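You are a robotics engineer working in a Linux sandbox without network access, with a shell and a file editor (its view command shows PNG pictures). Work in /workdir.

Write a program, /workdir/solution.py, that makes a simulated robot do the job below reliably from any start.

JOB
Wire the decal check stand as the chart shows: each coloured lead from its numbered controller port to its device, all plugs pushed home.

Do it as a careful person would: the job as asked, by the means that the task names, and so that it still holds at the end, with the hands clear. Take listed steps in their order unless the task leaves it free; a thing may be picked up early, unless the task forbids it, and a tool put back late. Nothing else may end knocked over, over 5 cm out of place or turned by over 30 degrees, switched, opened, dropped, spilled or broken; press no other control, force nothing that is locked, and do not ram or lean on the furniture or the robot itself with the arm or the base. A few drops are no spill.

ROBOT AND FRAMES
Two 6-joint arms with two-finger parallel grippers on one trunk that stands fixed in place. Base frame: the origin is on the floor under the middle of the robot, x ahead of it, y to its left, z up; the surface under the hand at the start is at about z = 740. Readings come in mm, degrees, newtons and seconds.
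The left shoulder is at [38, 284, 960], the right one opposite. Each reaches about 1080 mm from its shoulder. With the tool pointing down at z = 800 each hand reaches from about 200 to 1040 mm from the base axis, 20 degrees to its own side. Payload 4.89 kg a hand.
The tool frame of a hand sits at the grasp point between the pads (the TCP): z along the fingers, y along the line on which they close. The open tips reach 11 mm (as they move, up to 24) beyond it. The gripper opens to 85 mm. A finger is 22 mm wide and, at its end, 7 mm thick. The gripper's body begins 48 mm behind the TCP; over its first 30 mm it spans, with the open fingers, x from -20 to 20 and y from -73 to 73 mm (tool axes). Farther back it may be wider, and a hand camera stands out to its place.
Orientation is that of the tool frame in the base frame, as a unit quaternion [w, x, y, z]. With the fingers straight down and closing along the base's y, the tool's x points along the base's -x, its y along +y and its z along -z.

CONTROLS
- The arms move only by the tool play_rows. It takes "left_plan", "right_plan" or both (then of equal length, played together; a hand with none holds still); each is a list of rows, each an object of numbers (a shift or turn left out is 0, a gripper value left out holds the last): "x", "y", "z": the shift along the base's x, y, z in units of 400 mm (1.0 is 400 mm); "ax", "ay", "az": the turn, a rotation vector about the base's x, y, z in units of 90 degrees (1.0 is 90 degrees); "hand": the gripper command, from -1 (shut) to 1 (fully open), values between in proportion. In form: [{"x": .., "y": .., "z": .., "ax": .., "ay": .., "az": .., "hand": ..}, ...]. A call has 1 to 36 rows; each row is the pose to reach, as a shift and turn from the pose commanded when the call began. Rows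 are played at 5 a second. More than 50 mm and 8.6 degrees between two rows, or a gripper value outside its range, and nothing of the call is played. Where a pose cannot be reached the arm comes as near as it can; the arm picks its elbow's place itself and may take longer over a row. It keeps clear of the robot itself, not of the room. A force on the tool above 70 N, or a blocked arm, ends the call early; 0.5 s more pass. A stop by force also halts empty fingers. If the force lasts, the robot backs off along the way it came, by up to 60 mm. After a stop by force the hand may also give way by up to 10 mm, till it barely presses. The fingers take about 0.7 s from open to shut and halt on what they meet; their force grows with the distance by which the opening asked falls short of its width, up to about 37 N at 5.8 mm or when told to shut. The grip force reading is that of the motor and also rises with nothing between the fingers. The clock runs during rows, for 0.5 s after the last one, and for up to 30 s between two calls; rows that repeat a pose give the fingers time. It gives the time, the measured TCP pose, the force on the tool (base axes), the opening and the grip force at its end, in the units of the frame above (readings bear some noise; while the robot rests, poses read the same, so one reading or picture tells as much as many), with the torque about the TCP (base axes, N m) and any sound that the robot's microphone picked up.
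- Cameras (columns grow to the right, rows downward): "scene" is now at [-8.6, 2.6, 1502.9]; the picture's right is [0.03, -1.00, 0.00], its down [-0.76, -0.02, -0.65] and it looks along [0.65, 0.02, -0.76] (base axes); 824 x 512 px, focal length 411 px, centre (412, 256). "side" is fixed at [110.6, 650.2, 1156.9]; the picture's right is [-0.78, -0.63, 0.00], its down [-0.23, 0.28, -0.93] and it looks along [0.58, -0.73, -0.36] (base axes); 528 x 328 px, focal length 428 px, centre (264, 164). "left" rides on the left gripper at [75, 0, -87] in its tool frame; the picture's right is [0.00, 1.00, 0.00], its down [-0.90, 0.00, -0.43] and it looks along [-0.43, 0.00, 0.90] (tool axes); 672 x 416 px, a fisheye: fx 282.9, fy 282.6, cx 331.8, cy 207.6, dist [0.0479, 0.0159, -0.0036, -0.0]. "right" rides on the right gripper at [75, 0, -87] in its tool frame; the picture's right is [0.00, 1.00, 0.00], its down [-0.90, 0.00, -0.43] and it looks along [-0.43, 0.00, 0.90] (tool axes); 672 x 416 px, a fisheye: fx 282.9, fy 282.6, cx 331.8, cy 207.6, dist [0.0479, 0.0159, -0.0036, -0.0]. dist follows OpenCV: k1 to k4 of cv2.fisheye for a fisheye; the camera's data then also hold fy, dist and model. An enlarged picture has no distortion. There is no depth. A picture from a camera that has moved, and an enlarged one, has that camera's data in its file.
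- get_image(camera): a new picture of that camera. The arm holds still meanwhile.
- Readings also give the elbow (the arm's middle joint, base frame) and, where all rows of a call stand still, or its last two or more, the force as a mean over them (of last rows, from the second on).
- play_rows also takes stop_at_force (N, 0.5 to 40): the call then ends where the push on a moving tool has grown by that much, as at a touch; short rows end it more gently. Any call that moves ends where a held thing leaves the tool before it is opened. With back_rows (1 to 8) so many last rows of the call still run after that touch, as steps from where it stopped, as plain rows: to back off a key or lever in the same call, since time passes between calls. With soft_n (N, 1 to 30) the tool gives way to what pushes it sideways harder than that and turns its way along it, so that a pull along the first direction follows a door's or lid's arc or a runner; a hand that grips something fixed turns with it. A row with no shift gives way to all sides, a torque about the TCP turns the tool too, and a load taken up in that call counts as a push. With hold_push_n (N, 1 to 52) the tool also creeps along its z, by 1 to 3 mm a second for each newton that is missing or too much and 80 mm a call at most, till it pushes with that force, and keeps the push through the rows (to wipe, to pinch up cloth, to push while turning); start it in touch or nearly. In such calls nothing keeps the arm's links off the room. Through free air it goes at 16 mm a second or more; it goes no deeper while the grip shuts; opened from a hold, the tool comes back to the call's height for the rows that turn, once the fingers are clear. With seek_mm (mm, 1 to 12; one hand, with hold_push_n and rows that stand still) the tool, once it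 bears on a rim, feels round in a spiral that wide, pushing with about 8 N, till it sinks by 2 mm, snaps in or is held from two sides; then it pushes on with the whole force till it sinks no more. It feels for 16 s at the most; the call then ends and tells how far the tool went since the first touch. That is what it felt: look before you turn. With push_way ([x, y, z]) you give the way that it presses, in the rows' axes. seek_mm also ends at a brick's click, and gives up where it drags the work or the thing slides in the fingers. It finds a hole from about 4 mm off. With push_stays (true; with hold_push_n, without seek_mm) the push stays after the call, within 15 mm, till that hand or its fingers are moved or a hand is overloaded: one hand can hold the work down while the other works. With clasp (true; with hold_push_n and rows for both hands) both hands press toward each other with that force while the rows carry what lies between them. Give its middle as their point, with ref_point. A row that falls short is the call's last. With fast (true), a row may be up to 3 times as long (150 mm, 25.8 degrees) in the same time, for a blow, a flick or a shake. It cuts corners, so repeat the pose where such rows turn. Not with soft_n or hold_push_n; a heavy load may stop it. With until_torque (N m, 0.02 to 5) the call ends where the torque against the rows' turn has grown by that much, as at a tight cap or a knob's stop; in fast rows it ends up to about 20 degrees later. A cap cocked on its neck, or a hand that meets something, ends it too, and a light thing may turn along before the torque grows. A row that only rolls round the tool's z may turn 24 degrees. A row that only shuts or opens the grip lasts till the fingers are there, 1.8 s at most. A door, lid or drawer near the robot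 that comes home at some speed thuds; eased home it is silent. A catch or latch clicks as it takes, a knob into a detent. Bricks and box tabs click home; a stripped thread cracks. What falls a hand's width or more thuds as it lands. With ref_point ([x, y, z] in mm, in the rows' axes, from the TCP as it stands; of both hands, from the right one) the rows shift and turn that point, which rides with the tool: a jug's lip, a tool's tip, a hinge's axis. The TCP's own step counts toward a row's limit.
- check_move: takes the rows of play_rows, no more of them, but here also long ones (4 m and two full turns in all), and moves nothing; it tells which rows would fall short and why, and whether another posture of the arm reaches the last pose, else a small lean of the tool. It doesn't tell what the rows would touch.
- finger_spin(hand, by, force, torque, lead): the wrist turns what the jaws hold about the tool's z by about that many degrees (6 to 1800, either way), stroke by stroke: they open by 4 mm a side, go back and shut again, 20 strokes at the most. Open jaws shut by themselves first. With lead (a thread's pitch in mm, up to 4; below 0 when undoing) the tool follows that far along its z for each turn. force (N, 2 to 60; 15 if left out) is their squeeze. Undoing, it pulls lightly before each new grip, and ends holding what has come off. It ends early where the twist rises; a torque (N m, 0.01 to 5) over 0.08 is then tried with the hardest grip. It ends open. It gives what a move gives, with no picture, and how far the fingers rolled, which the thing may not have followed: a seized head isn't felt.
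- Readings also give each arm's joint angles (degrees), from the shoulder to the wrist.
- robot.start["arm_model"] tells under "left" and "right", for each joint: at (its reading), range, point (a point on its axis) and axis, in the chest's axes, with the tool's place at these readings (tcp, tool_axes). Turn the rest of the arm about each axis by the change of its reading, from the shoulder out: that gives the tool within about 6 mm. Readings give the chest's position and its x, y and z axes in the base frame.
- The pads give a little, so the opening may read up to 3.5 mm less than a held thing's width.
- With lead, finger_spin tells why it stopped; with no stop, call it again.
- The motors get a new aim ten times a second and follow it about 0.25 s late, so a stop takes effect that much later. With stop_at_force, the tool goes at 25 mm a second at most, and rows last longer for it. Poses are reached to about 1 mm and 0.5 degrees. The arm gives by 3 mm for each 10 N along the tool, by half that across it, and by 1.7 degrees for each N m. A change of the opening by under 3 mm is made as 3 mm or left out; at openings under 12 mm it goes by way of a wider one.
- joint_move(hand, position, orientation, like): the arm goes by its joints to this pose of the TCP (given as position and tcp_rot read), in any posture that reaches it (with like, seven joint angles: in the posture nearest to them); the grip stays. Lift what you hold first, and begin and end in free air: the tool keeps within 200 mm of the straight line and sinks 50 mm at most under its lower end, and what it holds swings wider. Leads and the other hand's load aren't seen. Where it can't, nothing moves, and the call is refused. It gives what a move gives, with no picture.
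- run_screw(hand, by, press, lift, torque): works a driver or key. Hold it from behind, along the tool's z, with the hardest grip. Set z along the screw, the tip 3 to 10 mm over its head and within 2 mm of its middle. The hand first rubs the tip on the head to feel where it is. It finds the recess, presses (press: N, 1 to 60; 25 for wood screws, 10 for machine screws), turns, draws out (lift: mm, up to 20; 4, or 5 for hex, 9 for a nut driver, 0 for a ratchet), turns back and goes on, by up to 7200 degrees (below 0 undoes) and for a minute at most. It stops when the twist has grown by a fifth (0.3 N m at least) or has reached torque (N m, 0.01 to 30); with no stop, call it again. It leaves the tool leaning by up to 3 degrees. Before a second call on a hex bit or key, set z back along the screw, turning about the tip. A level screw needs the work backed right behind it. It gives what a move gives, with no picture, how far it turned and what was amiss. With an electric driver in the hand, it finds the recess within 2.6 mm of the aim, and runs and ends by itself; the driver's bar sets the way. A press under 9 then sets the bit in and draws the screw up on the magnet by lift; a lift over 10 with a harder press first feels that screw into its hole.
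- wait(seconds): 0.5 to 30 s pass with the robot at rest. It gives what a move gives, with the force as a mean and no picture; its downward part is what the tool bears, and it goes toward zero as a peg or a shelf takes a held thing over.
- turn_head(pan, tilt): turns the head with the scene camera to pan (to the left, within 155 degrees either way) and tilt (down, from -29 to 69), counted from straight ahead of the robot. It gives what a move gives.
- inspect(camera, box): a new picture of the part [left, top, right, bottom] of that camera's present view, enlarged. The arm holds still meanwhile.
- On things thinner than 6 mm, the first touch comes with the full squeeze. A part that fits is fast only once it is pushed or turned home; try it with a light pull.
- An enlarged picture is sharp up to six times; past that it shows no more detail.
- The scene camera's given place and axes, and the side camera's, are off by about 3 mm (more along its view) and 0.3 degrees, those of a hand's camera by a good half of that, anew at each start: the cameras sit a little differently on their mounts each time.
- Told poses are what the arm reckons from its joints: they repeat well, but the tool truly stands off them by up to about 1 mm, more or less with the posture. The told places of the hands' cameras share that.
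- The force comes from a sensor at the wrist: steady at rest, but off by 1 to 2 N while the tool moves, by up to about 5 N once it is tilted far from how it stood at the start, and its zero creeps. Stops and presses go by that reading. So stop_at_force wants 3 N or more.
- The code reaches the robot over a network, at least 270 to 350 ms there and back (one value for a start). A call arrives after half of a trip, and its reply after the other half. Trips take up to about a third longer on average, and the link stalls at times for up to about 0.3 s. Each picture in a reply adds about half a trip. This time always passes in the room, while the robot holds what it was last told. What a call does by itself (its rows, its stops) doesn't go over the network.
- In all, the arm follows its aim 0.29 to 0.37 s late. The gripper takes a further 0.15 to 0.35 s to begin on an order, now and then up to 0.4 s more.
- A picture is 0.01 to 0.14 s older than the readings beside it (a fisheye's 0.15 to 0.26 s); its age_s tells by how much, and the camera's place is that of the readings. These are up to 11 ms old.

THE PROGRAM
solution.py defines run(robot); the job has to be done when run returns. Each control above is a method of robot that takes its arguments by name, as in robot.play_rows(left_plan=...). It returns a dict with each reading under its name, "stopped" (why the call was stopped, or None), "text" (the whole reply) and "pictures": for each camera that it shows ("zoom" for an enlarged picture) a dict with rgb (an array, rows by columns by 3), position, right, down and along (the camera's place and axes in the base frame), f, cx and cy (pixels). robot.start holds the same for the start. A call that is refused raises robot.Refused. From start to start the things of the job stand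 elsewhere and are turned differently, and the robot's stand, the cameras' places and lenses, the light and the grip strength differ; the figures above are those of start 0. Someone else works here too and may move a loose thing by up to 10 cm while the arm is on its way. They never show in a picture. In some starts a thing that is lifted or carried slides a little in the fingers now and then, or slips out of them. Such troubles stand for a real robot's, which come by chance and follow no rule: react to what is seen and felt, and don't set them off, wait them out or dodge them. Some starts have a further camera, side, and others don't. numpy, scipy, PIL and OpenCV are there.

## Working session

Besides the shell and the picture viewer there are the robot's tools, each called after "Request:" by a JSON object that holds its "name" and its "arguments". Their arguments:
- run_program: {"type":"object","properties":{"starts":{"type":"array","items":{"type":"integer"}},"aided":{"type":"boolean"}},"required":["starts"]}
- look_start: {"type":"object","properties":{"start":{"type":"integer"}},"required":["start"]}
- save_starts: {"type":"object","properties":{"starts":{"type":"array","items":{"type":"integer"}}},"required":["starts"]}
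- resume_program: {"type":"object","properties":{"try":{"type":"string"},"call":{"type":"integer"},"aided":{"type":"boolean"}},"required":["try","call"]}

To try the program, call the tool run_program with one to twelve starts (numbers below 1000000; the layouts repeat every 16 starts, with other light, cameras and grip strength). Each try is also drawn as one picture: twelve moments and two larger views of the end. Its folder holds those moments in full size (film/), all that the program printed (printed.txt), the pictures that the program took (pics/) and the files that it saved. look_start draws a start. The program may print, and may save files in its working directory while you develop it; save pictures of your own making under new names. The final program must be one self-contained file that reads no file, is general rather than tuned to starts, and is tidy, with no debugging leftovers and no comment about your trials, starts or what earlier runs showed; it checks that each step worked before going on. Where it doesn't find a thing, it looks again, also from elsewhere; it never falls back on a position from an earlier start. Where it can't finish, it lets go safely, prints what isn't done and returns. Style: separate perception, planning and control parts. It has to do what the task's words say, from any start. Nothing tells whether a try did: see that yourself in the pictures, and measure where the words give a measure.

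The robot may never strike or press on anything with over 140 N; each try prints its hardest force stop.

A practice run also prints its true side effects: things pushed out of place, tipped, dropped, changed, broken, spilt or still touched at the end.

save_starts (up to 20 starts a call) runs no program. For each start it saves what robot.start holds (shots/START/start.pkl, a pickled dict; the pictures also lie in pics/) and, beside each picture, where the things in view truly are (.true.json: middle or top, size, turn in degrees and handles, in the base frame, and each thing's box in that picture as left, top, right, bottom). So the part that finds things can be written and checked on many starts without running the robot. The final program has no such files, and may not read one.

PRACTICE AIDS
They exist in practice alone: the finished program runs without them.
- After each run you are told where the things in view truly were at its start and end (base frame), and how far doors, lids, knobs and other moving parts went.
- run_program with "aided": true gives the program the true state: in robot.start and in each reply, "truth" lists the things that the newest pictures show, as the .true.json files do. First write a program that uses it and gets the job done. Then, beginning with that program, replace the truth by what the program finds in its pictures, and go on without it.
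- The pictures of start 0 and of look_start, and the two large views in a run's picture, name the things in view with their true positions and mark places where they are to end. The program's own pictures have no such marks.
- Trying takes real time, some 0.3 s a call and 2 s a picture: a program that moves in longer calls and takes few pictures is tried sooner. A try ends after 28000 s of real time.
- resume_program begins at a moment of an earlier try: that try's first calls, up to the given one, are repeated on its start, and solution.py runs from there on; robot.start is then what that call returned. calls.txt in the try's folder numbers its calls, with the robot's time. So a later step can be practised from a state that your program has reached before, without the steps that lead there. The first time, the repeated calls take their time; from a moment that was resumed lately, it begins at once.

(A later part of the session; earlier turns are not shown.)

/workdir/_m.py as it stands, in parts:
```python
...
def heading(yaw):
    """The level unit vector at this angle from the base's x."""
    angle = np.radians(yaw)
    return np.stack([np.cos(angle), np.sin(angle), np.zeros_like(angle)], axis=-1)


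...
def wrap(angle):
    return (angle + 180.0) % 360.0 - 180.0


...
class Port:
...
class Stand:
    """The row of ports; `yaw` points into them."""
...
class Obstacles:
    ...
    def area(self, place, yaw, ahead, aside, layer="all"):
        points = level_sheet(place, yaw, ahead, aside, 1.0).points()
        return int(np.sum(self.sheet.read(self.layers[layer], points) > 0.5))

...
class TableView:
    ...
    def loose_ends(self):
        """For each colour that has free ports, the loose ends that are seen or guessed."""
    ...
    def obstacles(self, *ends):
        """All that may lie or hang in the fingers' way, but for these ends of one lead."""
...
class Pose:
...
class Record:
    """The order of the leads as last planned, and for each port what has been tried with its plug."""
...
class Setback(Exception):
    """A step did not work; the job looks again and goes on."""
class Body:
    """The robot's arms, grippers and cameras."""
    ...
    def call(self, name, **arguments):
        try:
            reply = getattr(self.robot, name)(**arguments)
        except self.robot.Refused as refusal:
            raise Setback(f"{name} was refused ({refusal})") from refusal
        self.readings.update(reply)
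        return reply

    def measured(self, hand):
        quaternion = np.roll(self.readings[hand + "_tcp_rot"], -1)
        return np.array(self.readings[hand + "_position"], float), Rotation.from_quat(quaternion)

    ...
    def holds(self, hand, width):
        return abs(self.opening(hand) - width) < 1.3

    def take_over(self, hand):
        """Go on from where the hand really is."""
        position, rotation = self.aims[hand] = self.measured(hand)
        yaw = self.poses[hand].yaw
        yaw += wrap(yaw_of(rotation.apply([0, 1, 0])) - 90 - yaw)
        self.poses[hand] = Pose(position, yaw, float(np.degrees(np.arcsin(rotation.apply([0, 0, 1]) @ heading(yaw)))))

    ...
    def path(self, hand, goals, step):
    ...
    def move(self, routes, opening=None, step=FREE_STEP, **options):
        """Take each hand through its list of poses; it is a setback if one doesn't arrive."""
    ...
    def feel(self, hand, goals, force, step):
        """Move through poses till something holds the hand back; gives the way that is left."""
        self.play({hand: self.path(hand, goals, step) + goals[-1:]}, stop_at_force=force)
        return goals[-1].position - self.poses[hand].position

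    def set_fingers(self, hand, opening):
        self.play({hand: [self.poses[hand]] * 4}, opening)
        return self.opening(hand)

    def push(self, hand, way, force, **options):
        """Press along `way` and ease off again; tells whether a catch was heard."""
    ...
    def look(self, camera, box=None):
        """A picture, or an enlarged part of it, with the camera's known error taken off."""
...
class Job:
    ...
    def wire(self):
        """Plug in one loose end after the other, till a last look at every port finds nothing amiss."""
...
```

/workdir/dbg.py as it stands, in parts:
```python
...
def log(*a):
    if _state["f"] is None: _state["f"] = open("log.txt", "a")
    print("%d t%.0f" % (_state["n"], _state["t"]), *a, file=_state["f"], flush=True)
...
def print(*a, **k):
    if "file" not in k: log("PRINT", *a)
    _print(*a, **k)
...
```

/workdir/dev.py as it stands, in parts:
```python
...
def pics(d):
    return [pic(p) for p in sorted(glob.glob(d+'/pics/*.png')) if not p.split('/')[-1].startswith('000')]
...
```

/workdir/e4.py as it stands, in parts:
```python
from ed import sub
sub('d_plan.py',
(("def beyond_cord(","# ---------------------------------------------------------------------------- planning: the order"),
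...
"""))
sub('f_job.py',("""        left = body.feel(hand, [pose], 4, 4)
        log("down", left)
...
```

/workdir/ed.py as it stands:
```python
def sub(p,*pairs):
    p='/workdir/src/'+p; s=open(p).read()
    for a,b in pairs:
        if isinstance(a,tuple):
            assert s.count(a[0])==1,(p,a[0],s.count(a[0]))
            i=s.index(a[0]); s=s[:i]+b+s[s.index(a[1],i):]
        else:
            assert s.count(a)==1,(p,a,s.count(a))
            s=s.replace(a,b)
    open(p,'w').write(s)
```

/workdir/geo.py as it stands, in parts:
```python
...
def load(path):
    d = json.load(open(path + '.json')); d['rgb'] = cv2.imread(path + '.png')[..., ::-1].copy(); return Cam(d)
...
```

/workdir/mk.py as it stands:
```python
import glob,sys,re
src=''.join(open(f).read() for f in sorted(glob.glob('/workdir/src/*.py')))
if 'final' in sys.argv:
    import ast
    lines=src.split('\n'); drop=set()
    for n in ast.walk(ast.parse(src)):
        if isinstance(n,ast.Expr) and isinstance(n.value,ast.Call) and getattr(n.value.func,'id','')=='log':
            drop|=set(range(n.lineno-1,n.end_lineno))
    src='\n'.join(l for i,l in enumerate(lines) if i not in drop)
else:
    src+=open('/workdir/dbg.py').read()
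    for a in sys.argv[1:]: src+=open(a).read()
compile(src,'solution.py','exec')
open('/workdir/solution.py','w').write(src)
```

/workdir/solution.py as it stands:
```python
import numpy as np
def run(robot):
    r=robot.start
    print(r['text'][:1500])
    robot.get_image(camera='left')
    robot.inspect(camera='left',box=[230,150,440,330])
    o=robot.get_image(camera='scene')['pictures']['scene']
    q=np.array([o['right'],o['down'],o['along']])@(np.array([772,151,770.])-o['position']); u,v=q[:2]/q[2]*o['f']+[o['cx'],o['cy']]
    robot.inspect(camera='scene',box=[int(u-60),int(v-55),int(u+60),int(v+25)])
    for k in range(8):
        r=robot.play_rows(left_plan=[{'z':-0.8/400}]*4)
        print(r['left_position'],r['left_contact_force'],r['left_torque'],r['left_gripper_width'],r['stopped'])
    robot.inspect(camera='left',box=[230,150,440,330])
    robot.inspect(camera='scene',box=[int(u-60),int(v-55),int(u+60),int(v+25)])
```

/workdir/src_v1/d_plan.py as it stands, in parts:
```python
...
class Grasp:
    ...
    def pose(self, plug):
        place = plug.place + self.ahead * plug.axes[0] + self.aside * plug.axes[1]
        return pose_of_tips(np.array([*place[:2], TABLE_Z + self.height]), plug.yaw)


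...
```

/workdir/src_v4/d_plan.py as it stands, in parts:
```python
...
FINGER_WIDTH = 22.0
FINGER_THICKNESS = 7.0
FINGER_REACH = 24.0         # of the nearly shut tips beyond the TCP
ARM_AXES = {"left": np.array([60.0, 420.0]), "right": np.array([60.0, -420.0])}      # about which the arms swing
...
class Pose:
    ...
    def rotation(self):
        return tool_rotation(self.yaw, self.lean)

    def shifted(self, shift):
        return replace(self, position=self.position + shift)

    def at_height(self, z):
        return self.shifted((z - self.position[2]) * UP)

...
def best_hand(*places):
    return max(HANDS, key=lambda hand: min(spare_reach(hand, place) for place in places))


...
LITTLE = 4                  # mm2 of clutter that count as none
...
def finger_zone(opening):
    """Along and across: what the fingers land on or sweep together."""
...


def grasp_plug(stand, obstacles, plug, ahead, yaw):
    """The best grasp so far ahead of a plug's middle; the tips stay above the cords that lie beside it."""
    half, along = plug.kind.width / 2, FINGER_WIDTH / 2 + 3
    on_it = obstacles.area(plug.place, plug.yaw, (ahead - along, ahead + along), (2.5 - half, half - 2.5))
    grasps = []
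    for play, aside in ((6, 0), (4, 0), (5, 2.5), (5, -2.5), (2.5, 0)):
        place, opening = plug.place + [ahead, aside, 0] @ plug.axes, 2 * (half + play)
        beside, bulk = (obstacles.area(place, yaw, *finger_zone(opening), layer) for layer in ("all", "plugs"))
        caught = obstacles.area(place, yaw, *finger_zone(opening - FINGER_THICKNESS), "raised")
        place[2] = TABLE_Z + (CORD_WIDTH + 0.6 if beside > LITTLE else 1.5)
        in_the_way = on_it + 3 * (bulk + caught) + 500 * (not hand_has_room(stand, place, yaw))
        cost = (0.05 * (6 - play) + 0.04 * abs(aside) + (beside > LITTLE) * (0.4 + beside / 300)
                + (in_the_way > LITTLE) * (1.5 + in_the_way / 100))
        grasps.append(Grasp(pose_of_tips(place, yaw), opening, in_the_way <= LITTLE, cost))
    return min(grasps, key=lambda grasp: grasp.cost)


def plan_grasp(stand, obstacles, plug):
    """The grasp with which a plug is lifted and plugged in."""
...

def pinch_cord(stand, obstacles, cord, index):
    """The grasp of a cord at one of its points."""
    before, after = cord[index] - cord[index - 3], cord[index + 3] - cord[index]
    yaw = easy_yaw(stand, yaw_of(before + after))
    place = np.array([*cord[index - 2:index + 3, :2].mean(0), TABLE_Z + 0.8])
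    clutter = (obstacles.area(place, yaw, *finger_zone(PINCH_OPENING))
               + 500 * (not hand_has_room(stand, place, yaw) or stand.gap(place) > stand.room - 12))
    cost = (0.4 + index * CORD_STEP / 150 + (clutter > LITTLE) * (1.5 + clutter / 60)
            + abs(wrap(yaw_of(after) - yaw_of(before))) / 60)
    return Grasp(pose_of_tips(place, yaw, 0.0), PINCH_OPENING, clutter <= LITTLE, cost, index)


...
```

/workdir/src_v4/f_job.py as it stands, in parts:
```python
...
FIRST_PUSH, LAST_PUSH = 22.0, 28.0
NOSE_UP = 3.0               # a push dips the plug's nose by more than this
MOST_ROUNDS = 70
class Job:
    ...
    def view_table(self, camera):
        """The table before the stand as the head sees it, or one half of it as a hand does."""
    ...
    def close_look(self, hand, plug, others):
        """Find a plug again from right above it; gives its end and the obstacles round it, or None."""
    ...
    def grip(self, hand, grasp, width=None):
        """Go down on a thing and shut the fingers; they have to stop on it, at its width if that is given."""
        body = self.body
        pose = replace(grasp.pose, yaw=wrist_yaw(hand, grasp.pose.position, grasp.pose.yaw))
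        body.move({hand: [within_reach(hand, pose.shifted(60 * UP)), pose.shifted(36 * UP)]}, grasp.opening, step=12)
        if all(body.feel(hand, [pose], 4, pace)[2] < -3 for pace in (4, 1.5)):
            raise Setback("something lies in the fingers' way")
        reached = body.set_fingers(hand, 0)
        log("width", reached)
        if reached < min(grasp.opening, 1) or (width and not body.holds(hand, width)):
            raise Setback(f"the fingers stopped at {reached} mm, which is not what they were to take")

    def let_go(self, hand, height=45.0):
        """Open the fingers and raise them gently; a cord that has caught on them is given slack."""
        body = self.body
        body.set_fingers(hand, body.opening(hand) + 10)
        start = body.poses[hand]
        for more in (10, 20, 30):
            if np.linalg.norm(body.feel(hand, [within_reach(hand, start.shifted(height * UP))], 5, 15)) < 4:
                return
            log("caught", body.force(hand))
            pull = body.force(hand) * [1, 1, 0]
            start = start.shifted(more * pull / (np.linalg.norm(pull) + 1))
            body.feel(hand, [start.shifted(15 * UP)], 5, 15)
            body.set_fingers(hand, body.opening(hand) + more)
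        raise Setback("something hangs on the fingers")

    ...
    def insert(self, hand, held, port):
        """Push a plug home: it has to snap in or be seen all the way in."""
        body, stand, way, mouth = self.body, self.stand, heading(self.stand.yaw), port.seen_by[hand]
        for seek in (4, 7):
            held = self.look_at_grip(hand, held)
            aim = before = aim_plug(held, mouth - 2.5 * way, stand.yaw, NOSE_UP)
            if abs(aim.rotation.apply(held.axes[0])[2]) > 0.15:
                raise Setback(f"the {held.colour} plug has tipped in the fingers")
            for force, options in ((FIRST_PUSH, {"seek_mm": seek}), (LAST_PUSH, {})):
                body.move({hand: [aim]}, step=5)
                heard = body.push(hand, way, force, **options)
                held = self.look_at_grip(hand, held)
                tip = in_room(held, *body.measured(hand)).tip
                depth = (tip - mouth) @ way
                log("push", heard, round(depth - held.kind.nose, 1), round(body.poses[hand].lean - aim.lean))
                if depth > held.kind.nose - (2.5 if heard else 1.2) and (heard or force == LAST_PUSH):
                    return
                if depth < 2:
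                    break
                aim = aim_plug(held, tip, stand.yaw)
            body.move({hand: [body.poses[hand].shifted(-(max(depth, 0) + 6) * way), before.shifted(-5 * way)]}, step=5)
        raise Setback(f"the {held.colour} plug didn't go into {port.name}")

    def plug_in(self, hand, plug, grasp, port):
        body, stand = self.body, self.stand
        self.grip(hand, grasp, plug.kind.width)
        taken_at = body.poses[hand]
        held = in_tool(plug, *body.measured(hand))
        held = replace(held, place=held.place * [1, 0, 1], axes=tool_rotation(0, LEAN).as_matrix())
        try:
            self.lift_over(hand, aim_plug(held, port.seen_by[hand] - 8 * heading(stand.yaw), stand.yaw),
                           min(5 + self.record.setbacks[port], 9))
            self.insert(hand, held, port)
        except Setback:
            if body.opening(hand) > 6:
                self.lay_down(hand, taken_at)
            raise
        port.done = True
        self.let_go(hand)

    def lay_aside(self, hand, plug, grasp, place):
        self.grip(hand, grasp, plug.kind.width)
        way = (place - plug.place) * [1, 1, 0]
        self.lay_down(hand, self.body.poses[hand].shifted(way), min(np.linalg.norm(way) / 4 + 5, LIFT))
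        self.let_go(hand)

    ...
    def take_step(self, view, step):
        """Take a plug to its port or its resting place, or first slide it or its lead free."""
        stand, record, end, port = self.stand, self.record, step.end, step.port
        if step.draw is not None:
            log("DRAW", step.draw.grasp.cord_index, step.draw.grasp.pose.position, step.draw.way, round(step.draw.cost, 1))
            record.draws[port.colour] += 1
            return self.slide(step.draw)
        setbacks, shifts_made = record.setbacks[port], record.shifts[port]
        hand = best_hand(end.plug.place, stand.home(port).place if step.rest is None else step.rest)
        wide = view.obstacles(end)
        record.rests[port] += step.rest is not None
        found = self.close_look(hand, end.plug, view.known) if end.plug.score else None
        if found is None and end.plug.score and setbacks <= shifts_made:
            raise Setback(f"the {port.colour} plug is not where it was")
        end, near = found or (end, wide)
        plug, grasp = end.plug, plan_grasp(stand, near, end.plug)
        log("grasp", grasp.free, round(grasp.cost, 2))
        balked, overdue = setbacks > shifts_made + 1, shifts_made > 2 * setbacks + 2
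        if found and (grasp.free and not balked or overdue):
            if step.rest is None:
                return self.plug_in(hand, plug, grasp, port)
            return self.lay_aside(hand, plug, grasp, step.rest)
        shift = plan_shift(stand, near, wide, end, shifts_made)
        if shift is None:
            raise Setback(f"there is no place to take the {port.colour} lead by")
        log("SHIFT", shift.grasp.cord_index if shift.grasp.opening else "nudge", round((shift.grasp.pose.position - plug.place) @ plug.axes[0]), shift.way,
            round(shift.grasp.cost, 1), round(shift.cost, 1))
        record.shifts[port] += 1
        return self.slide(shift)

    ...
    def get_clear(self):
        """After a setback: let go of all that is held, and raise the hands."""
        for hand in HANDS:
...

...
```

```bash
cd /workdir; cat > /tmp/ed1.py <<'EOF'
import sys; sys.path.insert(0,'/workdir')
from ed import sub
sub('d_plan.py',
 ("FINGER_THICKNESS = 7.0\n","FINGER_THICKNESS = 7.0      # at the tip\nFINGER_BACK = 5.0           # by which a finger is thicker just above its tip\n"),
 ('''        caught = obstacles.area(place, yaw, *finger_zone(opening - FINGER_THICKNESS), "raised")
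''','''        grazed = obstacles.area(place, yaw, *finger_zone(opening + 2 * FINGER_BACK), "plugs")
        caught = obstacles.area(place, yaw, *finger_zone(opening - FINGER_THICKNESS), "raised")
'''),
 ("cost = (0.05 * (6 - play) + 0.04 * abs(aside) + (beside > LITTLE)","cost = (0.05 * (6 - play) + 0.04 * abs(aside) + grazed / 200 + (beside > LITTLE)"),
)
sub('f_job.py',
 ("NOSE_UP = 3.0 ","MOST_SLIDE = 4.5            # of a plug's middle behind the TCP; with more, the fingers meet the panel first\nNOSE_UP = 3.0 "),
 ('''            if abs(aim.rotation.apply(held.axes[0])[2]) > 0.15:
                raise Setback(f"the {held.colour} plug has tipped in the fingers")
''','''            if abs(aim.rotation.apply(held.axes[0])[2]) > 0.15 or held.place[0] > MOST_SLIDE:
                raise Setback(f"the {held.colour} plug has tipped or slid in the fingers")
            heard = False
'''),
 ("heard = body.push(hand, way, force, **options)","heard |= body.push(hand, way, force, **options)"),
 ("(2.5 if heard else 1.2)","(2.5 if heard else 0.2)"),
 ('''        log("width", reached)
''','''        log("width", reached)
        if width and width > BODY_HEIGHT + 3 and body.holds(hand, BODY_HEIGHT) and pose.position[2] < TABLE_Z + 35:
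            self.topple(hand)
            raise Setback("a flat plug stood on its side")
'''),
 ('''    def let_go(self''','''    def topple(self, hand):
        """Tip over the plug between the fingers, with one finger at its upper edge."""
        body, opening = self.body, 44.0
        start, aside = body.poses[hand].at_height(TABLE_Z + FINGER_REACH + 10), heading(body.poses[hand].yaw + 90)
        body.set_fingers(hand, BODY_HEIGHT + 10)
        body.move({hand: [start]}, step=5)
        body.set_fingers(hand, opening)
        touching = start.shifted((opening - BODY_HEIGHT) / 2 * aside)
        body.feel(hand, [touching, touching.shifted(16 * aside + 6 * UP)], 5, 3)

    def let_go(self'''),
)
EOF
python3 /tmp/ed1.py; sed -n 402,408p runs/013_start53/calls.txt | cut -c1-150; ls runs/013_start53; python3 -c "
import pickle,numpy as np
np.set_printoptions(precision=2,suppress=True)
p=pickle.load(open('runs/013_start53/pics.pkl','rb')); print(p[-1][3]); print(pickle.load(open('runs/013_start53/stand.pkl','rb'))['yaw']); print([ (q[0],q[1]) for q in p if q[1].get('camera') in ('left','right') and 'box' in q[1]][:6])"
```

```text
402 1242.1 s play_rows
403 1245.9 s play_rows
404 1246.2 s inspect
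405 1251.5 s play_rows
406 1251.8 s get_image
407 1254.7 s play_rows
408 1257.9 s play_rows
calls.txt
film
film.png
log.txt
pics
pics.pkl
printed.txt
solution.py
stand.pkl
{'left': array([-2.3,  3.1, -0.4]), 'right': array([-1.7,  1. , -3. ]), 'scene': array([-2.86,  1.72, -0.32])}
-0.006947002551996206
[(44, {'camera': 'right', 'box': [263, 149, 398, 322]}), (47, {'camera': 'right', 'box': [263, 149, 398, 322]}), (58, {'camera': 'right', 'box': [263, 149, 398, 322]}), (61, {'camera': 'right', 'box': [263, 149, 398, 322]}), (72, {'camera': 'right', 'box': [263, 149, 398, 322]}), (75, {'camera': 'right', 'box': [263, 149, 398, 322]})]
```

```bash
cd /workdir; cat > mkres.py <<'EOF'
# mkres.py run rounds notdone(comma: index in ports) -> /tmp/res.py, a harness for resume_program
import pickle,sys,numpy as np
run=sys.argv[1]
s=pickle.load(open(f'runs/{run}/stand.pkl','rb')); p=pickle.load(open(f'runs/{run}/pics.pkl','rb'))
L=lambda v:[float(x) for x in v]
ports=[(n,k,L(pl),{h:L(v) for h,v in sb.items()},c) for n,k,pl,sb,c in s['ports']]
errs={k:L(v) for k,v in p[-1][3].items()}
boxes={q[1]['camera']:q[1]['box'] for q in p[::-1] if q[1].get('camera') in ('left','right') and 'box' in q[1] and q[1]['box'][2]-q[1]['box'][0]<160}
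open('/tmp/res.py','w').write(f'''
def run(robot):
    global MOST_ROUNDS
    MOST_ROUNDS={sys.argv[2]}
    b=Body.__new__(Body); b.robot=robot; b.readings=dict(robot.wait(seconds=0.5))
    b.aims={{h:b.measured(h) for h in HANDS}}; b.poses={{h:Pose(np.zeros(3),0.0) for h in HANDS}}
    b.camera_errors={{k:np.array(v) for k,v in {errs}.items()}}; b.grip_boxes={boxes}
    for h in HANDS: b.take_over(h)
    job=Job.__new__(Job); job.body=b; job.record=Record()
    ports=[Port(n,[q for q in KINDS if q.name==k][0],np.array(pl),{{h:np.array(v) for h,v in sb.items()}},c,i not in [{sys.argv[3]}]) for i,(n,k,pl,sb,c) in enumerate({ports})]
    job.stand=Stand(np.array({L(s['middle'])}),{s['yaw']},ports[:6],ports[6:])
    job.overview=b.look("scene")
    job.wire()
''')
print([(i,q[0],q[4]) for i,q in enumerate(ports)],boxes)
EOF
python3 mkres.py 013_start53 4 8 && python3 mk.py /tmp/res.py
```

```text
[(0, 'controller port 1', 'yellow'), (1, 'controller port 2', 'blue'), (2, 'controller port 3', 'white'), (3, 'controller port 4', 'orange'), (4, 'controller port 5', 'green'), (5, 'controller port 6', 'red'), (6, 'device 1 from the left', 'yellow'), (7, 'device 2 from the left', 'white'), (8, 'device 3 from the left', 'blue'), (9, 'device 4 from the left', 'orange'), (10, 'device 5 from the left', 'green'), (11, 'device 6 from the left', 'red')] {'left': [268, 150, 402, 322], 'right': [263, 149, 398, 322]}
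```

Request:
{"name": "resume_program", "arguments": {"try": "013_start53", "call": 403}}

```text
start 53: the program ran to its end; ended at 1382 s after 51 calls; force stops 0; side effects: none; picture: runs/017_start53/film.png
truly, at the start (base frame, mm): yellow lead middle [635.0, -47.0, 744.0]; yellow plug middle [747.0, 8.0, 747.0], turned -83.0 degrees; yellow plug middle [775.0, -37.0, 747.0], turned -76.0 degrees; white lead middle [573.0, 148.0, 742.0]; white plug middle [699.0, 184.0, 747.0], turned -85.0 degrees; white plug middle [704.0, 134.0, 747.0], turned -85.0 degrees; blue lead middle [688.0, 221.0, 746.0]; blue plug middle [811.0, 176.0, 747.0], turned -127.0 degrees; blue plug middle [781.0, 136.0, 747.0], turned -127.0 degrees; orange lead middle [709.0, -371.0, 743.0]; orange plug middle [836.0, -403.0, 747.0], turned -115.0 degrees; orange plug middle [815.0, -448.0, 747.0], turned -115.0 degrees; green lead middle [653.0, -97.0, 744.0]; green plug middle [785.0, -128.0, 747.0], turned -115.0 degrees; green plug middle [759.0, -172.0, 747.0], turned -106.0 degrees; red lead middle [636.0, -268.0, 743.0]
truly, at the end (base frame, mm): yellow lead middle [829.0, 113.0, 771.0]; yellow plug middle [871.0, 312.0, 770.0], turned -83.0 degrees; yellow plug middle [871.0, 29.0, 770.0], turned -87.0 degrees; white lead middle [811.0, 131.0, 767.0]; white plug middle [866.0, 225.0, 769.0], turned -104.0 degrees; white plug middle [868.0, -49.0, 769.0], turned -93.0 degrees; blue lead middle [764.0, 118.0, 759.0]; blue plug middle [835.0, 161.0, 749.0], turned -102.0 degrees; blue plug middle [869.0, -10.0, 769.0], turned -90.0 degrees; orange lead middle [747.0, -178.0, 757.0]; orange plug middle [869.0, -90.0, 771.0], turned -89.0 degrees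; orange plug middle [869.0, -265.0, 770.0], turned -91.0 degrees; green lead middle [828.0, -170.0, 768.0]; green plug middle [871.0, -128.0, 770.0], turned -96.0 degrees; green plug middle [871.0, -359.0, 770.0], turned -94.0 degrees; red lead middle [765.0, -312.0, 753.0]
Trying again: a flat plug stood on its side.
Trying again: a flat plug stood on its side.
Trying again: something lies in the fingers' way.
```

```bash
cd /workdir; cut -c1-170 runs/017_start53/log.txt | head -64; ls runs/017_start53/pics | grep png
```

```text
2 t0 order blue
2 t0 STEP blue device 3 from the left [863.  165.3 747. ] -6 0.28
3 t1254   . 16 ([862.0, 166.4, 855.7], [-0.3, 1.1, 0.4], 84.7)
4 t1254 close [-2.3 -1.3  0. ] 3 0.33
4 t1254 grasp True 0.72
5 t1257   . 7 ([856.4, 165.0, 804.5], [0.0, 1.1, 0.9], 25.6)
6 t1260   . 11 ([856.6, 164.9, 768.9], [-0.2, 1.3, 0.3], 25.6)
7 t1262   . 4 ([856.6, 164.9, 769.0], [0.1, 1.2, 0.4], 14.1)
7 t1262 width 14.1
8 t1264   . 4 ([856.6, 164.9, 769.0], [-0.1, 1.6, 0.1], 23.9)
9 t1266   . 3 ([856.8, 165.1, 773.9], [0.2, 1.5, -0.2], 23.9)
10 t1268   . 4 ([856.8, 165.1, 773.9], [0.2, 1.3, -0.3], 44.1)
11 t1270   . 13 ([856.8, 180.3, 774.9], [0.0, 0.1, 0.3], 43.5) stopped in row 9 (left hand): the force on the tool changed by as much as was asked; the commanded pose now
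11 t1270 PRINT Trying again: a flat plug stood on its side.
12 t1273   . 4 ([856.3, 178.0, 774.2], [-4.2, -3.8, 0.3], 52.8)
13 t1280   . 12 ([857.3, 180.1, 924.5], [-0.1, 1.5, -0.1], 53.6)
14 t1284   . 14 ([520.7, 559.6, 1119.0], [0.1, 1.2, 0.0], 53.6)
15 t1284 order blue
15 t1284 STEP blue device 3 from the left [865.  169.2 747. ] -6 0.25
16 t1289   . 16 ([864.4, 169.9, 855.5], [-0.2, 1.3, 0.4], 85.1)
17 t1289 close [-3.2 -0.2  0. ] 3 0.41
17 t1289 grasp True 0.15
18 t1292   . 7 ([858.1, 171.9, 800.8], [-0.6, 1.5, 0.3], 27.6)
19 t1296   . 11 ([858.4, 171.9, 765.4], [-0.1, 1.8, 0.3], 27.6)
20 t1298   . 4 ([858.5, 171.9, 765.6], [-0.1, 1.9, 0.3], 14.1)
20 t1298 width 14.1
21 t1300   . 4 ([858.4, 172.1, 765.1], [0.0, 1.8, 0.1], 23.9)
22 t1302   . 3 ([857.7, 172.1, 773.3], [0.1, 1.1, 0.3], 23.9)
23 t1304   . 4 ([857.7, 172.1, 773.3], [0.1, 1.3, 0.1], 44.1)
24 t1306   . 13 ([858.1, 181.7, 773.4], [-1.7, -1.0, 0.6], 43.5) stopped in row 7 (left hand): the force on the tool changed by as much as was asked; the commanded pose n
24 t1306 PRINT Trying again: a flat plug stood on its side.
25 t1308   . 4 ([857.4, 179.8, 772.1], [-4.5, -6.0, 1.9], 52.4)
26 t1310   . 12 ([857.5, 179.9, 776.4], [-2.6, -2.5, 2.5], 53.2) stopped in row 2 (left hand): the force on the tool changed by as much as was asked; the commanded pose n
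26 t1310 caught [-2.6 -2.5  2.5]
27 t1311   . 2 ([854.0, 179.2, 787.1], [-0.2, 1.0, -0.6], 53.6)
28 t1313   . 4 ([853.9, 178.5, 786.8], [-1.5, -0.6, 0.1], 63.3)
29 t1320   . 11 ([853.5, 179.0, 922.2], [0.0, 1.6, -0.3], 63.6)
30 t1324   . 14 ([521.1, 562.3, 1118.7], [-0.1, 0.9, 0.0], 63.6)
30 t1324 astray [ 1.1  2.3 -1.3]
31 t1325   . 2 ([520.1, 560.2, 1120.0], [0.2, 1.0, 0.0], 63.6)
32 t1325 order blue
32 t1325 STEP blue device 3 from the left [865.2 175.2 747. ] 0 0.22
33 t1331   . 16 ([864.0, 175.3, 855.9], [0.0, 1.7, 0.0], 85.1)
34 t1331 close [-3.3 -4.   0. ] -6 0.44
34 t1331 grasp True 0.15
34 t1331 SHIFT 0 -4 [-72.8 -18.1   0. ] 0.2 3.4
35 t1334   . 7 ([857.1, 169.5, 801.6], [0.1, 1.5, 0.1], 27.6)
36 t1337   . 11 ([857.9, 169.6, 765.4], [0.0, 1.9, 0.6], 27.6)
37 t1340   . 4 ([857.9, 169.6, 765.4], [0.1, 1.9, 0.4], 14.1)
37 t1340 width 14.1
38 t1343   . 22 ([822.3, 161.0, 767.2], [2.0, 2.6, 0.2], 14.1) stopped in row 13 (left hand): the force on the tool changed by as much as was asked; the commanded pose no
38 t1343 slid [-37.6 -10.   -0.2] 14.1
39 t1345   . 4 ([832.6, 163.3, 767.0], [0.2, 0.0, 0.4], 14.1)
40 t1347   . 4 ([832.7, 163.2, 767.1], [0.5, 1.5, 0.5], 23.6)
41 t1354   . 12 ([832.0, 163.0, 917.1], [-0.2, 1.1, 0.0], 23.9)
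42 t1358   . 14 ([519.5, 559.5, 1120.1], [0.2, 0.8, -0.2], 23.9)
43 t1358 order blue
43 t1358 STEP blue device 3 from the left [839.2 165.2 747. ] 0 0.26
44 t1363   . 15 ([837.5, 164.7, 855.4], [-0.1, 1.9, 0.3], 85.1)
45 t1363 close [-0.3 -4.5  0. ] -6 0.32
45 t1363 grasp False 17.9
45 t1363 SHIFT 21 -92 [-86.5  24.9   0. ] 2.9 4.9
46 t1368   . 13 ([752.2, 215.5, 800.9], [0.2, 1.1, 0.0], 15.2)
47 t1371   . 11 ([752.7, 215.3, 767.9], [-0.6, 1.3, 1.5], 15.2) stopped in row 11 (left hand): the force on the tool changed by as much as was asked; the commanded pose n
460_scene.png
461_zoom.png
463_left.png
474_zoom.png
476_left.png
492_zoom.png
494_left.png
503_zoom.png
505_left.png
```

View /workdir/runs/017_start53/pics/463_left.png

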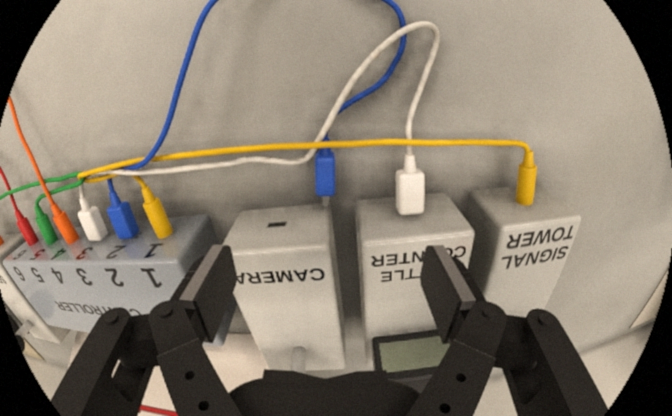

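```bash
cd /workdir; cat > /tmp/ed2.py <<'EOF'
import sys; sys.path.insert(0,'/workdir')
from ed import sub
sub('f_job.py',
 (('        if width and width > BODY_HEIGHT + 3','        if reached < min('),''),
 (('    def topple(self','    def let_go(self'),'''    def take_plug(self, hand, plug, grasp, obstacles):
        """Grip a loose plug; a flat one that turns out to stand on its side is tipped over instead."""
        body = self.body
        try:
            self.grip(hand, grasp, plug.kind.width)
        except Setback:
            if plug.kind.flat and body.holds(hand, BODY_HEIGHT):
                start, aside = body.poses[hand].at_height(TABLE_Z + FINGER_REACH + 11), freer_side(obstacles, plug)
                body.set_fingers(hand, BODY_HEIGHT + 12)
                body.feel(hand, [start, start.shifted(6 * aside), start.shifted(22 * aside + 7 * UP)], 4, 3)
            raise

'''),
 ('''    def plug_in(self, hand, plug, grasp, port):
        body, stand = self.body, self.stand
        self.grip(hand, grasp, plug.kind.width)
''','''    def plug_in(self, hand, plug, port):
        body, stand = self.body, self.stand
'''),
 ('''    def lay_aside(self, hand, plug, grasp, place):
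        self.grip(hand, grasp, plug.kind.width)
''','''    def lay_aside(self, hand, plug, place):
'''),
 ('''            if step.rest is None:
                return self.plug_in(hand, plug, grasp, port)
            return self.lay_aside(hand, plug, grasp, step.rest)
''','''            self.take_plug(hand, plug, grasp, near)
            return self.plug_in(hand, plug, port) if step.rest is None else self.lay_aside(hand, plug, step.rest)
'''),
)
sub('d_plan.py',
 ('def pinch_cord(','''def freer_side(obstacles, plug):
    """The level way across a plug on which there is more room."""
    left, right = (obstacles.area(plug.place, plug.yaw, (-25, 20), aside) for aside in ((10, 52), (-52, -10)))
    return plug.axes[1] if left <= right else -plug.axes[1]


def pinch_cord('''))
EOF
python3 /tmp/ed2.py
cat > hk_side.py <<'EOF'

_wire=Job.wire
def _hook(self):
    body=self.body
    picture,view=self.view_table("scene")
    loose=view.loose_ends()
    for sign,colour in ((1,"blue"),(-1,"white")):
        try:
            ends=sorted(loose[colour],key=lambda e: plan_grasp(self.stand,view.obstacles(e),e.plug).cost+abs(wrap(e.plug.yaw))/90-self.stand.gap(e.plug.place)/200)
            plug=ends[0].plug; hand=best_hand(plug.place)
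            end,near=self.close_look(hand,plug,view.known)
            self.grip(hand,plan_grasp(self.stand,near,end.plug),end.plug.kind.width)
            p=body.poses[hand]; body.move({hand:[p.shifted(22*UP)]},step=10)
            ax=heading(p.yaw)*sign
            def rows(s,**k): return [dict(ax=float(ax[0]*s*i*6.8/90),ay=float(ax[1]*s*i*6.8/90),**k) for i in range(1,11)]
            ref=[0.,0.,-21.]
            r=body.call("play_rows",**{hand+"_plan":rows(1)},ref_point=ref,stop_at_force=8); log("roll",r["stopped"])
            body.call("play_rows",**{hand+"_plan":[dict(hand=0.0)]*4})
            z=body.measured(hand)[1].apply([0,0,-1])
            body.call("play_rows",**{hand+"_plan":[dict(x=float(z[0]*i/40),y=float(z[1]*i/40),z=float(z[2]*i/40+i/80)) for i in range(1,6)]})
            body.call("joint_move",hand=hand,position=[float(v) for v in p.position+120*UP],orientation=[float(v) for v in np.roll(p.rotation.as_quat(),1)])
            body.take_over(hand); body.look(hand)
        except (Setback,TypeError) as t:
            log("hook failed",t); self.get_clear()
    _wire(self)
Job.wire=_hook
EOF
python3 mk.py hk_side.py
```

```text
(no output)
```

Request:
{"name": "run_program", "arguments": {"starts": [0,3]}}

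```text
start 0: the program ran to its end; ended at 1191 s after 401 calls; force stops 0; side effects: none; picture: runs/018_start0/film.png
truly, at the start (base frame, mm): yellow lead middle [592.0, 38.0, 747.0]; yellow plug middle [706.0, 6.0, 748.0], turned 84.0 degrees; yellow plug middle [718.0, -19.0, 747.0], turned 62.0 degrees; white lead middle [573.0, 343.0, 743.0]; white plug middle [699.0, 309.0, 747.0], turned -116.0 degrees; white plug middle [677.0, 264.0, 747.0], turned -116.0 degrees; blue lead middle [554.0, 45.0, 743.0]; blue plug middle [672.0, 107.0, 747.0], turned -70.0 degrees; blue plug middle [679.0, 65.0, 747.0], turned -72.0 degrees; orange lead middle [546.0, -325.0, 744.0]; orange plug middle [672.0, -339.0, 747.0], turned -105.0 degrees; orange plug middle [665.0, -388.0, 747.0], turned -107.0 degrees; green lead middle [584.0, -217.0, 743.0]; green plug middle [700.0, -150.0, 747.0], turned -70.0 degrees; green plug middle [716.0, -197.0, 747.0], turned -71.0 degrees; red lead middle [499.0, -252.0, 744.0]
truly, at the end (base frame, mm): yellow lead middle [665.0, 172.0, 754.0]; yellow plug middle [772.0, 315.0, 770.0], turned -90.0 degrees; yellow plug middle [771.0, 30.0, 770.0], turned -91.0 degrees; white lead middle [660.0, 84.0, 756.0]; white plug middle [769.0, 219.0, 770.0], turned -89.0 degrees; white plug middle [769.0, -50.0, 770.0], turned -90.0 degrees; blue lead middle [644.0, 59.0, 752.0]; blue plug middle [769.0, 125.0, 770.0], turned -90.0 degrees; blue plug middle [769.0, -10.0, 770.0], turned -91.0 degrees; orange lead middle [647.0, -174.0, 754.0]; orange plug middle [769.0, -90.0, 770.0], turned -90.0 degrees; orange plug middle [769.0, -265.0, 770.0], turned -92.0 degrees; green lead middle [654.0, -244.0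, 752.0]; green plug middle [771.0, -130.0, 770.0], turned -90.0 degrees; green plug middle [771.0, -360.0, 770.0], turned -90.0 degrees; red lead middle [665.0, -311.0, 756.0]
All leads are plugged in.

start 3: the program ran to its end; ended at 813 s after 291 calls; force stops 0; side effects: none; picture: runs/018_start3/film.png
truly, at the start (base frame, mm): yellow lead middle [635.0, -79.0, 743.0]; yellow plug middle [765.0, -49.0, 747.0], turned -88.0 degrees; yellow plug middle [767.0, -99.0, 747.0], turned -88.0 degrees; white lead middle [568.0, 146.0, 744.0]; white plug middle [677.0, 221.0, 747.0], turned -65.0 degrees; white plug middle [695.0, 175.0, 747.0], turned -68.0 degrees; blue lead middle [661.0, 102.0, 743.0]; blue plug middle [782.0, 59.0, 747.0], turned -119.0 degrees; blue plug middle [761.0, 13.0, 747.0], turned -120.0 degrees; orange lead middle [541.0, -362.0, 742.0]; orange plug middle [672.0, -371.0, 747.0], turned -105.0 degrees; orange plug middle [659.0, -419.0, 747.0], turned -105.0 degrees; green lead middle [650.0, -164.0, 743.0]; green plug middle [781.0, -134.0, 747.0], turned -88.0 degrees; green plug middle [783.0, -184.0, 747.0], turned -88.0 degrees; red lead middle [599.0, -257.0, 743.0]
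truly, at the end (base frame, mm): yellow lead middle [715.0, 123.0, 756.0]; yellow plug middle [822.0, 265.0, 770.0], turned -90.0 degrees; yellow plug middle [821.0, -20.0, 770.0], turned -90.0 degrees; white lead middle [711.0, 32.0, 755.0]; white plug middle [819.0, 169.0, 770.0], turned -88.0 degrees; white plug middle [819.0, -100.0, 770.0], turned -91.0 degrees; blue lead middle [695.0, 16.0, 752.0]; blue plug middle [819.0, 75.0, 770.0], turned -90.0 degrees; blue plug middle [819.0, -60.0, 770.0], turned -91.0 degrees; orange lead middle [697.0, -227.0, 754.0]; orange plug middle [819.0, -140.0, 770.0], turned -90.0 degrees; orange plug middle [819.0, -315.0, 770.0], turned -90.0 degrees; green lead middle [704.0, -296.0, 754.0]; green plug middle [821.0, -180.0, 770.0], turned -90.0 degrees; green plug middle [821.0, -410.0, 770.0], turned -90.0 degrees; red lead middle [715.0, -362.0, 753.0]
All leads are plugged in.
```

```bash
cd /workdir; for r in 018_start0 018_start3; do grep -E "roll|hook|PRINT|width|thud" runs/$r/log.txt | cut -c1-110 | tr '\n' '|'; echo; done; grep -A8 -m1 "width 14.1" runs/018_start0/log.txt | cut -c1-170
```

```text
20 t38 width 18.1|22 t43 roll stopped in row 10 (left hand): the force on the tool changed by as much as was asked; the commande|31 t61 width 18.1|33 t66 roll stopped in row 10 (left hand): the force on the tool changed by as much as was asked; the commande|44 t91 width 18.1|50 t105 STEP blue controller port 2 [684.5  60.5 747. ] 18 0.73 REST [-23.9 -88.    0. ] -4.0|55 t121 width 18.1|61 t140 STEP blue controller port 2 [665.5 -29.2 747. ] 0 0.77 REST [-40. -56.   0.] -3.3|66 t156 width 18.1|72 t173 STEP white controller port 3 [675.9 257.8 747. ] -27 0.38 REST [-24.  56.   0.] -2.6|77 t188 width 18.1|88 t218 width 18.1|99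 t253 width 13.7|108 t287 STEP yellow controller port 1 [683.5 -39.7 747. ] -54 0.71|113 t304 width 14.1|127 t345 width 14.1|137 t376 width 14.1|143 t397 STEP red controller port 6 [ 619.5 -196.2  747. ] 21 0.67 REST [-40.1  88.    0. ] -8.4|148 t412 width 14.1|159 t445 width 14.1|170 t474 width 13.7|181 t501 width 13.7|187 t513 STEP green controller port 5 [ 698.5 -150.   747. ] 18 0.47|192 t529 width 14.1|206 t569 width 13.7|215 t598 STEP orange controller port 4 [ 670.4 -337.6  747. ] -15 0.57|220 t613 width 3.0|225 t630 STEP orange controller port 4 [ 637.7 -325.7  747. ] -18 0.84|230 t644 width 14.1|244 t691 width 14.1|258 t738 width 18.1|267 t770 STEP blue controller port 2 [634.  -83.3 747. ] -54 0.7|272 t785 width 18.1|277 t802 STEP blue controller port 2 [617.5 -58.5 747. ] -60 0.68|282 t816 width 18.1|295 t863 width 14.1|306 t910 width 14.1|315 t942 width 3.3|325 t977 width 13.7|334 t1017 STEP red controller port 6 [ 566.8 -111.6  747. ] 81 0.76|339 t1030 width 13.7|348 t1059 STEP white controller port 3 [655.7 313.5 747. ] -21 0.44|353 t1073 width 18.1|367 t1123 width 18.1|383 t1164 check red controller port 6 0.88 -1.0|385 t1165 check green controller port 5 0.82 -1.0|387 t1167 check orange controller port 4 0.91 -1.0|389 t1169 check white controller port 3 0.86 -1.5|391 t1171 check blue controller port 2 0.84 -1.5|394 t1180 check yellow controller port 1 0.82 -0.5|400 t1187 PRINT All leads are plugged in.|
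20 t37 width 18.0|22 t42 roll None|31 t60 width 18.0|33 t65 roll None|44 t91 width 13.9|50 t105 STEP orange controller port 4 [ 675.3 -369.4  747. ] -15 0.86 REST [-48. -48.   0.] -5.3|55 t119 width 13.9|61 t135 STEP red controller port 6 [ 733.4 -263.4  747. ] -15 0.8|66 t149 width 13.9|80 t188 width 13.9|94 t231 width 13.9|107 t276 STEP green controller port 5 [ 782.2 -140.3  747. ] 42 0.54|112 t291 width 13.6|121 t315 STEP yellow controller port 1 [767.7 -99.4 747. ] 3 0.82 REST [-32. -48.   0.] -10.6|126 t330 width 13.6|137 t362 width 13.6|143 t378 STEP blue controller port 2 [776.6  29.6 747. ] -21 0.76|150 t403 width 8.3|160 t435 width 18.0|169 t460 STEP blue controller port 2 [754.8  24.6 747. ] -15 0.75|174 t476 width 18.0|183 t502 STEP white controller port 3 [688.9 156.5 747. ] 33 0.47|188 t517 width 18.0|202 t567 width 18.0|216 t613 width 13.9|225 t651 STEP yellow controller port 1 [704.6 -92.3 747. ] -69 0.78|230 t665 width 13.6|239 t691 STEP orange controller port 4 [ 631.3 -414.8  747. ] -18 0.84|244 t704 width 13.9|258 t753 width 13.6|273 t786 check red controller port 6 0.86 0.0|275 t788 check green controller port 5 0.83 -0.5|277 t790 check orange controller port 4 0.9 -1.0|279 t792 check white controller port 3 0.8 0.0|281 t794 check blue controller port 2 0.82 -0.5|283 t796 check yellow controller port 1 0.86 -0.5|290 t809 PRINT All leads are plugged in.|
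113 t304 width 14.1
114 t312   . 15 ([743.3, 30.9, 787.6], [0.9, 0.8, 0.3], 13.7)
115 t312 held [-1.5 -0.2  0.1] 0.16 -1.0
116 t314   . 2 ([746.2, 30.8, 785.2], [0.1, 0.8, -0.4], 13.7)
117 t320   . 10 ([765.6, 30.4, 787.2], [-1.1, 0.4, -0.9], 13.7) the left tool went since the first touch: [10.7, 0.2, 1.3] heard: snap stopped in row 10 (left hand): it s
118 t320 held [ 0.5  0.7 -0. ] 0.18 1.0
118 t320 push True 1.6 -3
119 t322   . 4 ([765.6, 30.4, 787.2], [0.9, 0.5, -0.2], 23.3)
120 t325   . 5 ([766.0, 30.6, 832.1], [1.3, 0.6, -0.2], 23.3)
```

```bash
cd /workdir; ls runs/018_start3/pics | grep png | sed -n 8,22p | tr '\n' ' '; sed -n 1,200p runs/018_start3/log.txt | awk '$1>=20 && $1<=39' | cut -c1-140
```

```text
006_zoom.png 007_zoom.png 010_left.png 011_right.png 013_left.png 014_right.png 017_zoom.png 020_left.png 032_left.png 034_left.png 046_left.png 049_zoom.png 052_right.png 064_zoom.png 067_right.png 20 t37   . 4 ([757.5, 15.3, 765.3], [0.0, 0.2, 0.0], 18.0)
20 t37 width 18.0
21 t39   . 4 ([757.6, 15.2, 787.6], [0.2, 0.7, -0.9], 18.0)
22 t42   . 10 ([747.9, -2.2, 775.6], [1.0, 0.4, 1.8], 18.0)
22 t42 roll None
23 t44   . 4 ([749.3, -0.9, 779.4], [3.7, 4.1, 11.4], 40.8)
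24 t46   . 5 ([722.3, -40.5, 818.9], [1.7, -0.3, 0.0], 43.2)
27 t52   . 8 ([679.2, 219.0, 855.9], [0.3, 0.1, 0.1], 84.8)
28 t52 close [-2.3  2.4  0. ] 0 0.8
29 t55   . 7 ([674.7, 220.0, 801.6], [0.0, 0.3, 0.3], 30.4)
30 t58   . 11 ([674.6, 220.3, 765.1], [0.3, -0.1, 0.2], 30.4)
31 t60   . 4 ([674.6, 220.3, 765.4], [0.0, 0.1, 0.6], 18.0)
31 t60 width 18.0
32 t62   . 4 ([674.5, 219.5, 788.0], [0.3, 0.2, -0.9], 18.0)
33 t65   . 10 ([667.2, 237.5, 775.0], [-0.3, 1.1, -1.4], 18.0)
33 t65 roll None
34 t67   . 4 ([667.3, 235.9, 778.1], [1.6, -3.1, 9.9], 40.5)
35 t69   . 5 ([644.9, 278.8, 818.2], [-0.4, 0.6, -0.6], 43.2)
38 t76   . 13 ([519.8, 560.2, 1119.1], [0.7, -0.1, -0.2], 43.2)
39 t76 order red green blue white yellow orange
39 t76 STEP orange device 4 from the left [ 663.2 -417.4  747. ] -15 0.82 REST [-16. -48.   0.] -7.8
```

View /workdir/runs/018_start3/pics/049_zoom.png

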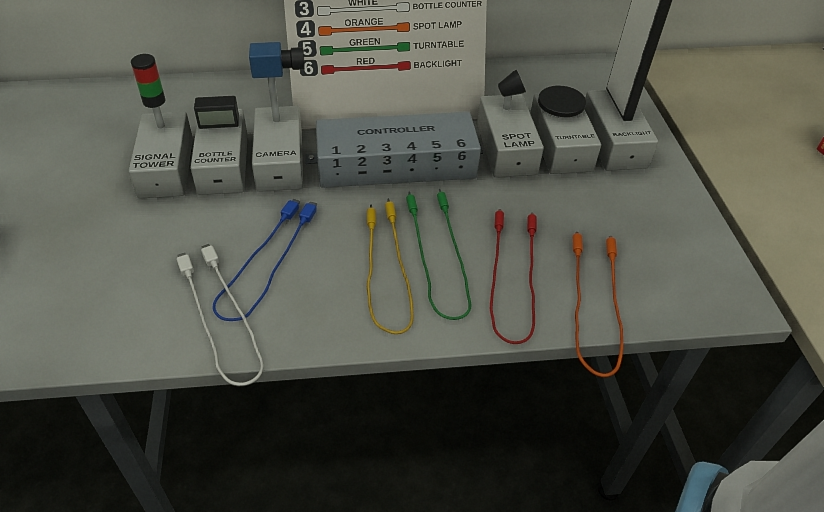

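```bash
cd /workdir; python3 mkres.py 013_start53 3 8 >/dev/null && python3 mk.py /tmp/res.py
```

```text
(no output)
```

Request:
{"name": "resume_program", "arguments": {"try": "013_start53", "call": 403}}

```text
start 53: the program ran to its end; ended at 1350 s after 37 calls; force stops 0; side effects: none; picture: runs/019_start53/film.png
truly, at the start (base frame, mm): yellow lead middle [635.0, -47.0, 744.0]; yellow plug middle [747.0, 8.0, 747.0], turned -83.0 degrees; yellow plug middle [775.0, -37.0, 747.0], turned -76.0 degrees; white lead middle [573.0, 148.0, 742.0]; white plug middle [699.0, 184.0, 747.0], turned -85.0 degrees; white plug middle [704.0, 134.0, 747.0], turned -85.0 degrees; blue lead middle [688.0, 221.0, 746.0]; blue plug middle [811.0, 176.0, 747.0], turned -127.0 degrees; blue plug middle [781.0, 136.0, 747.0], turned -127.0 degrees; orange lead middle [709.0, -371.0, 743.0]; orange plug middle [836.0, -403.0, 747.0], turned -115.0 degrees; orange plug middle [815.0, -448.0, 747.0], turned -115.0 degrees; green lead middle [653.0, -97.0, 744.0]; green plug middle [785.0, -128.0, 747.0], turned -115.0 degrees; green plug middle [759.0, -172.0, 747.0], turned -106.0 degrees; red lead middle [636.0, -268.0, 743.0]
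truly, at the end (base frame, mm): yellow lead middle [829.0, 113.0, 771.0]; yellow plug middle [871.0, 312.0, 770.0], turned -83.0 degrees; yellow plug middle [871.0, 29.0, 770.0], turned -87.0 degrees; white lead middle [815.0, 126.0, 767.0]; white plug middle [868.0, 221.0, 768.0], turned -94.0 degrees; white plug middle [868.0, -49.0, 770.0], turned -93.0 degrees; blue lead middle [764.0, 113.0, 760.0]; blue plug middle [843.0, 161.0, 749.0], turned -89.0 degrees; blue plug middle [869.0, -10.0, 769.0], turned -90.0 degrees; orange lead middle [747.0, -178.0, 757.0]; orange plug middle [869.0, -90.0, 771.0], turned -90.0 degrees; orange plug middle [869.0, -265.0, 770.0], turned -91.0 degrees; green lead middle [829.0, -170.0, 768.0]; green plug middle [871.0, -128.0, 770.0], turned -96.0 degrees; green plug middle [871.0, -359.0, 770.0], turned -94.0 degrees; red lead middle [765.0, -312.0, 753.0]
Trying again: the fingers stopped at 14.1 mm, which is not what they were to take.
Trying again: the fingers stopped at 14.1 mm, which is not what they were to take.
```

```bash
cd /workdir; cut -c1-150 runs/019_start53/log.txt | head -30; ls runs/019_start53/pics | grep png
```

```text
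2 t0 order blue
2 t0 STEP blue device 3 from the left [863.  165.3 747. ] -6 0.28
3 t1253   . 16 ([862.0, 165.7, 856.3], [-0.2, 1.3, 0.9], 84.7)
4 t1253 close [-2.3 -1.2  0. ] 3 0.33
4 t1253 grasp True 0.72
5 t1257   . 7 ([856.5, 165.0, 804.8], [-0.1, 1.2, 0.8], 25.6)
6 t1260   . 11 ([856.7, 164.9, 769.2], [-0.1, 1.2, 0.7], 25.6)
7 t1262   . 4 ([856.7, 165.0, 769.1], [0.0, 1.3, 0.6], 14.1)
7 t1262 width 14.1
8 t1264   . 4 ([856.7, 165.0, 769.1], [-0.1, 1.4, 0.6], 26.0)
9 t1268   . 13 ([858.1, 186.5, 782.7], [-0.3, 0.2, 1.8], 26.0)
9 t1268 PRINT Trying again: the fingers stopped at 14.1 mm, which is not what they were to take.
10 t1270   . 4 ([857.4, 185.5, 782.7], [-0.4, -2.8, 2.4], 35.5)
11 t1277   . 12 ([857.5, 187.1, 932.1], [-0.4, 1.3, -0.2], 35.9)
12 t1280   . 14 ([519.5, 560.0, 1119.1], [-0.3, 1.5, -0.2], 35.9)
13 t1280 order blue
13 t1280 STEP blue device 3 from the left [868.2 178.2 747. ] 0 0.22
14 t1286   . 16 ([866.3, 178.4, 854.8], [0.0, 1.2, 0.7], 85.1)
15 t1286 close [-4.1  0.5  0. ] 3 0.44
15 t1286 grasp True 0.0
16 t1289   . 7 ([855.1, 178.8, 801.2], [0.0, 1.1, 0.4], 30.0)
17 t1293   . 11 ([855.4, 178.7, 764.8], [-0.6, 1.4, 0.6], 30.0)
18 t1295   . 4 ([855.4, 178.7, 765.2], [0.0, 0.9, 1.5], 14.1)
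18 t1295 width 14.1
19 t1297   . 4 ([855.4, 178.7, 765.2], [-0.2, 1.3, 0.6], 26.0)
20 t1301   . 14 ([856.4, 156.4, 781.6], [0.1, 1.6, -0.3], 26.0)
20 t1301 PRINT Trying again: the fingers stopped at 14.1 mm, which is not what they were to take.
21 t1302   . 4 ([856.4, 156.5, 781.6], [0.0, 1.7, -0.2], 35.9)
22 t1310   . 12 ([856.5, 156.2, 931.1], [-0.1, 1.5, -0.1], 35.9)
23 t1314   . 15 ([519.8, 560.4, 1119.7], [-0.2, 1.3, -0.1], 35.9)
461_scene.png
462_zoom.png
464_left.png
473_zoom.png
475_left.png
485_zoom.png
487_left.png
```

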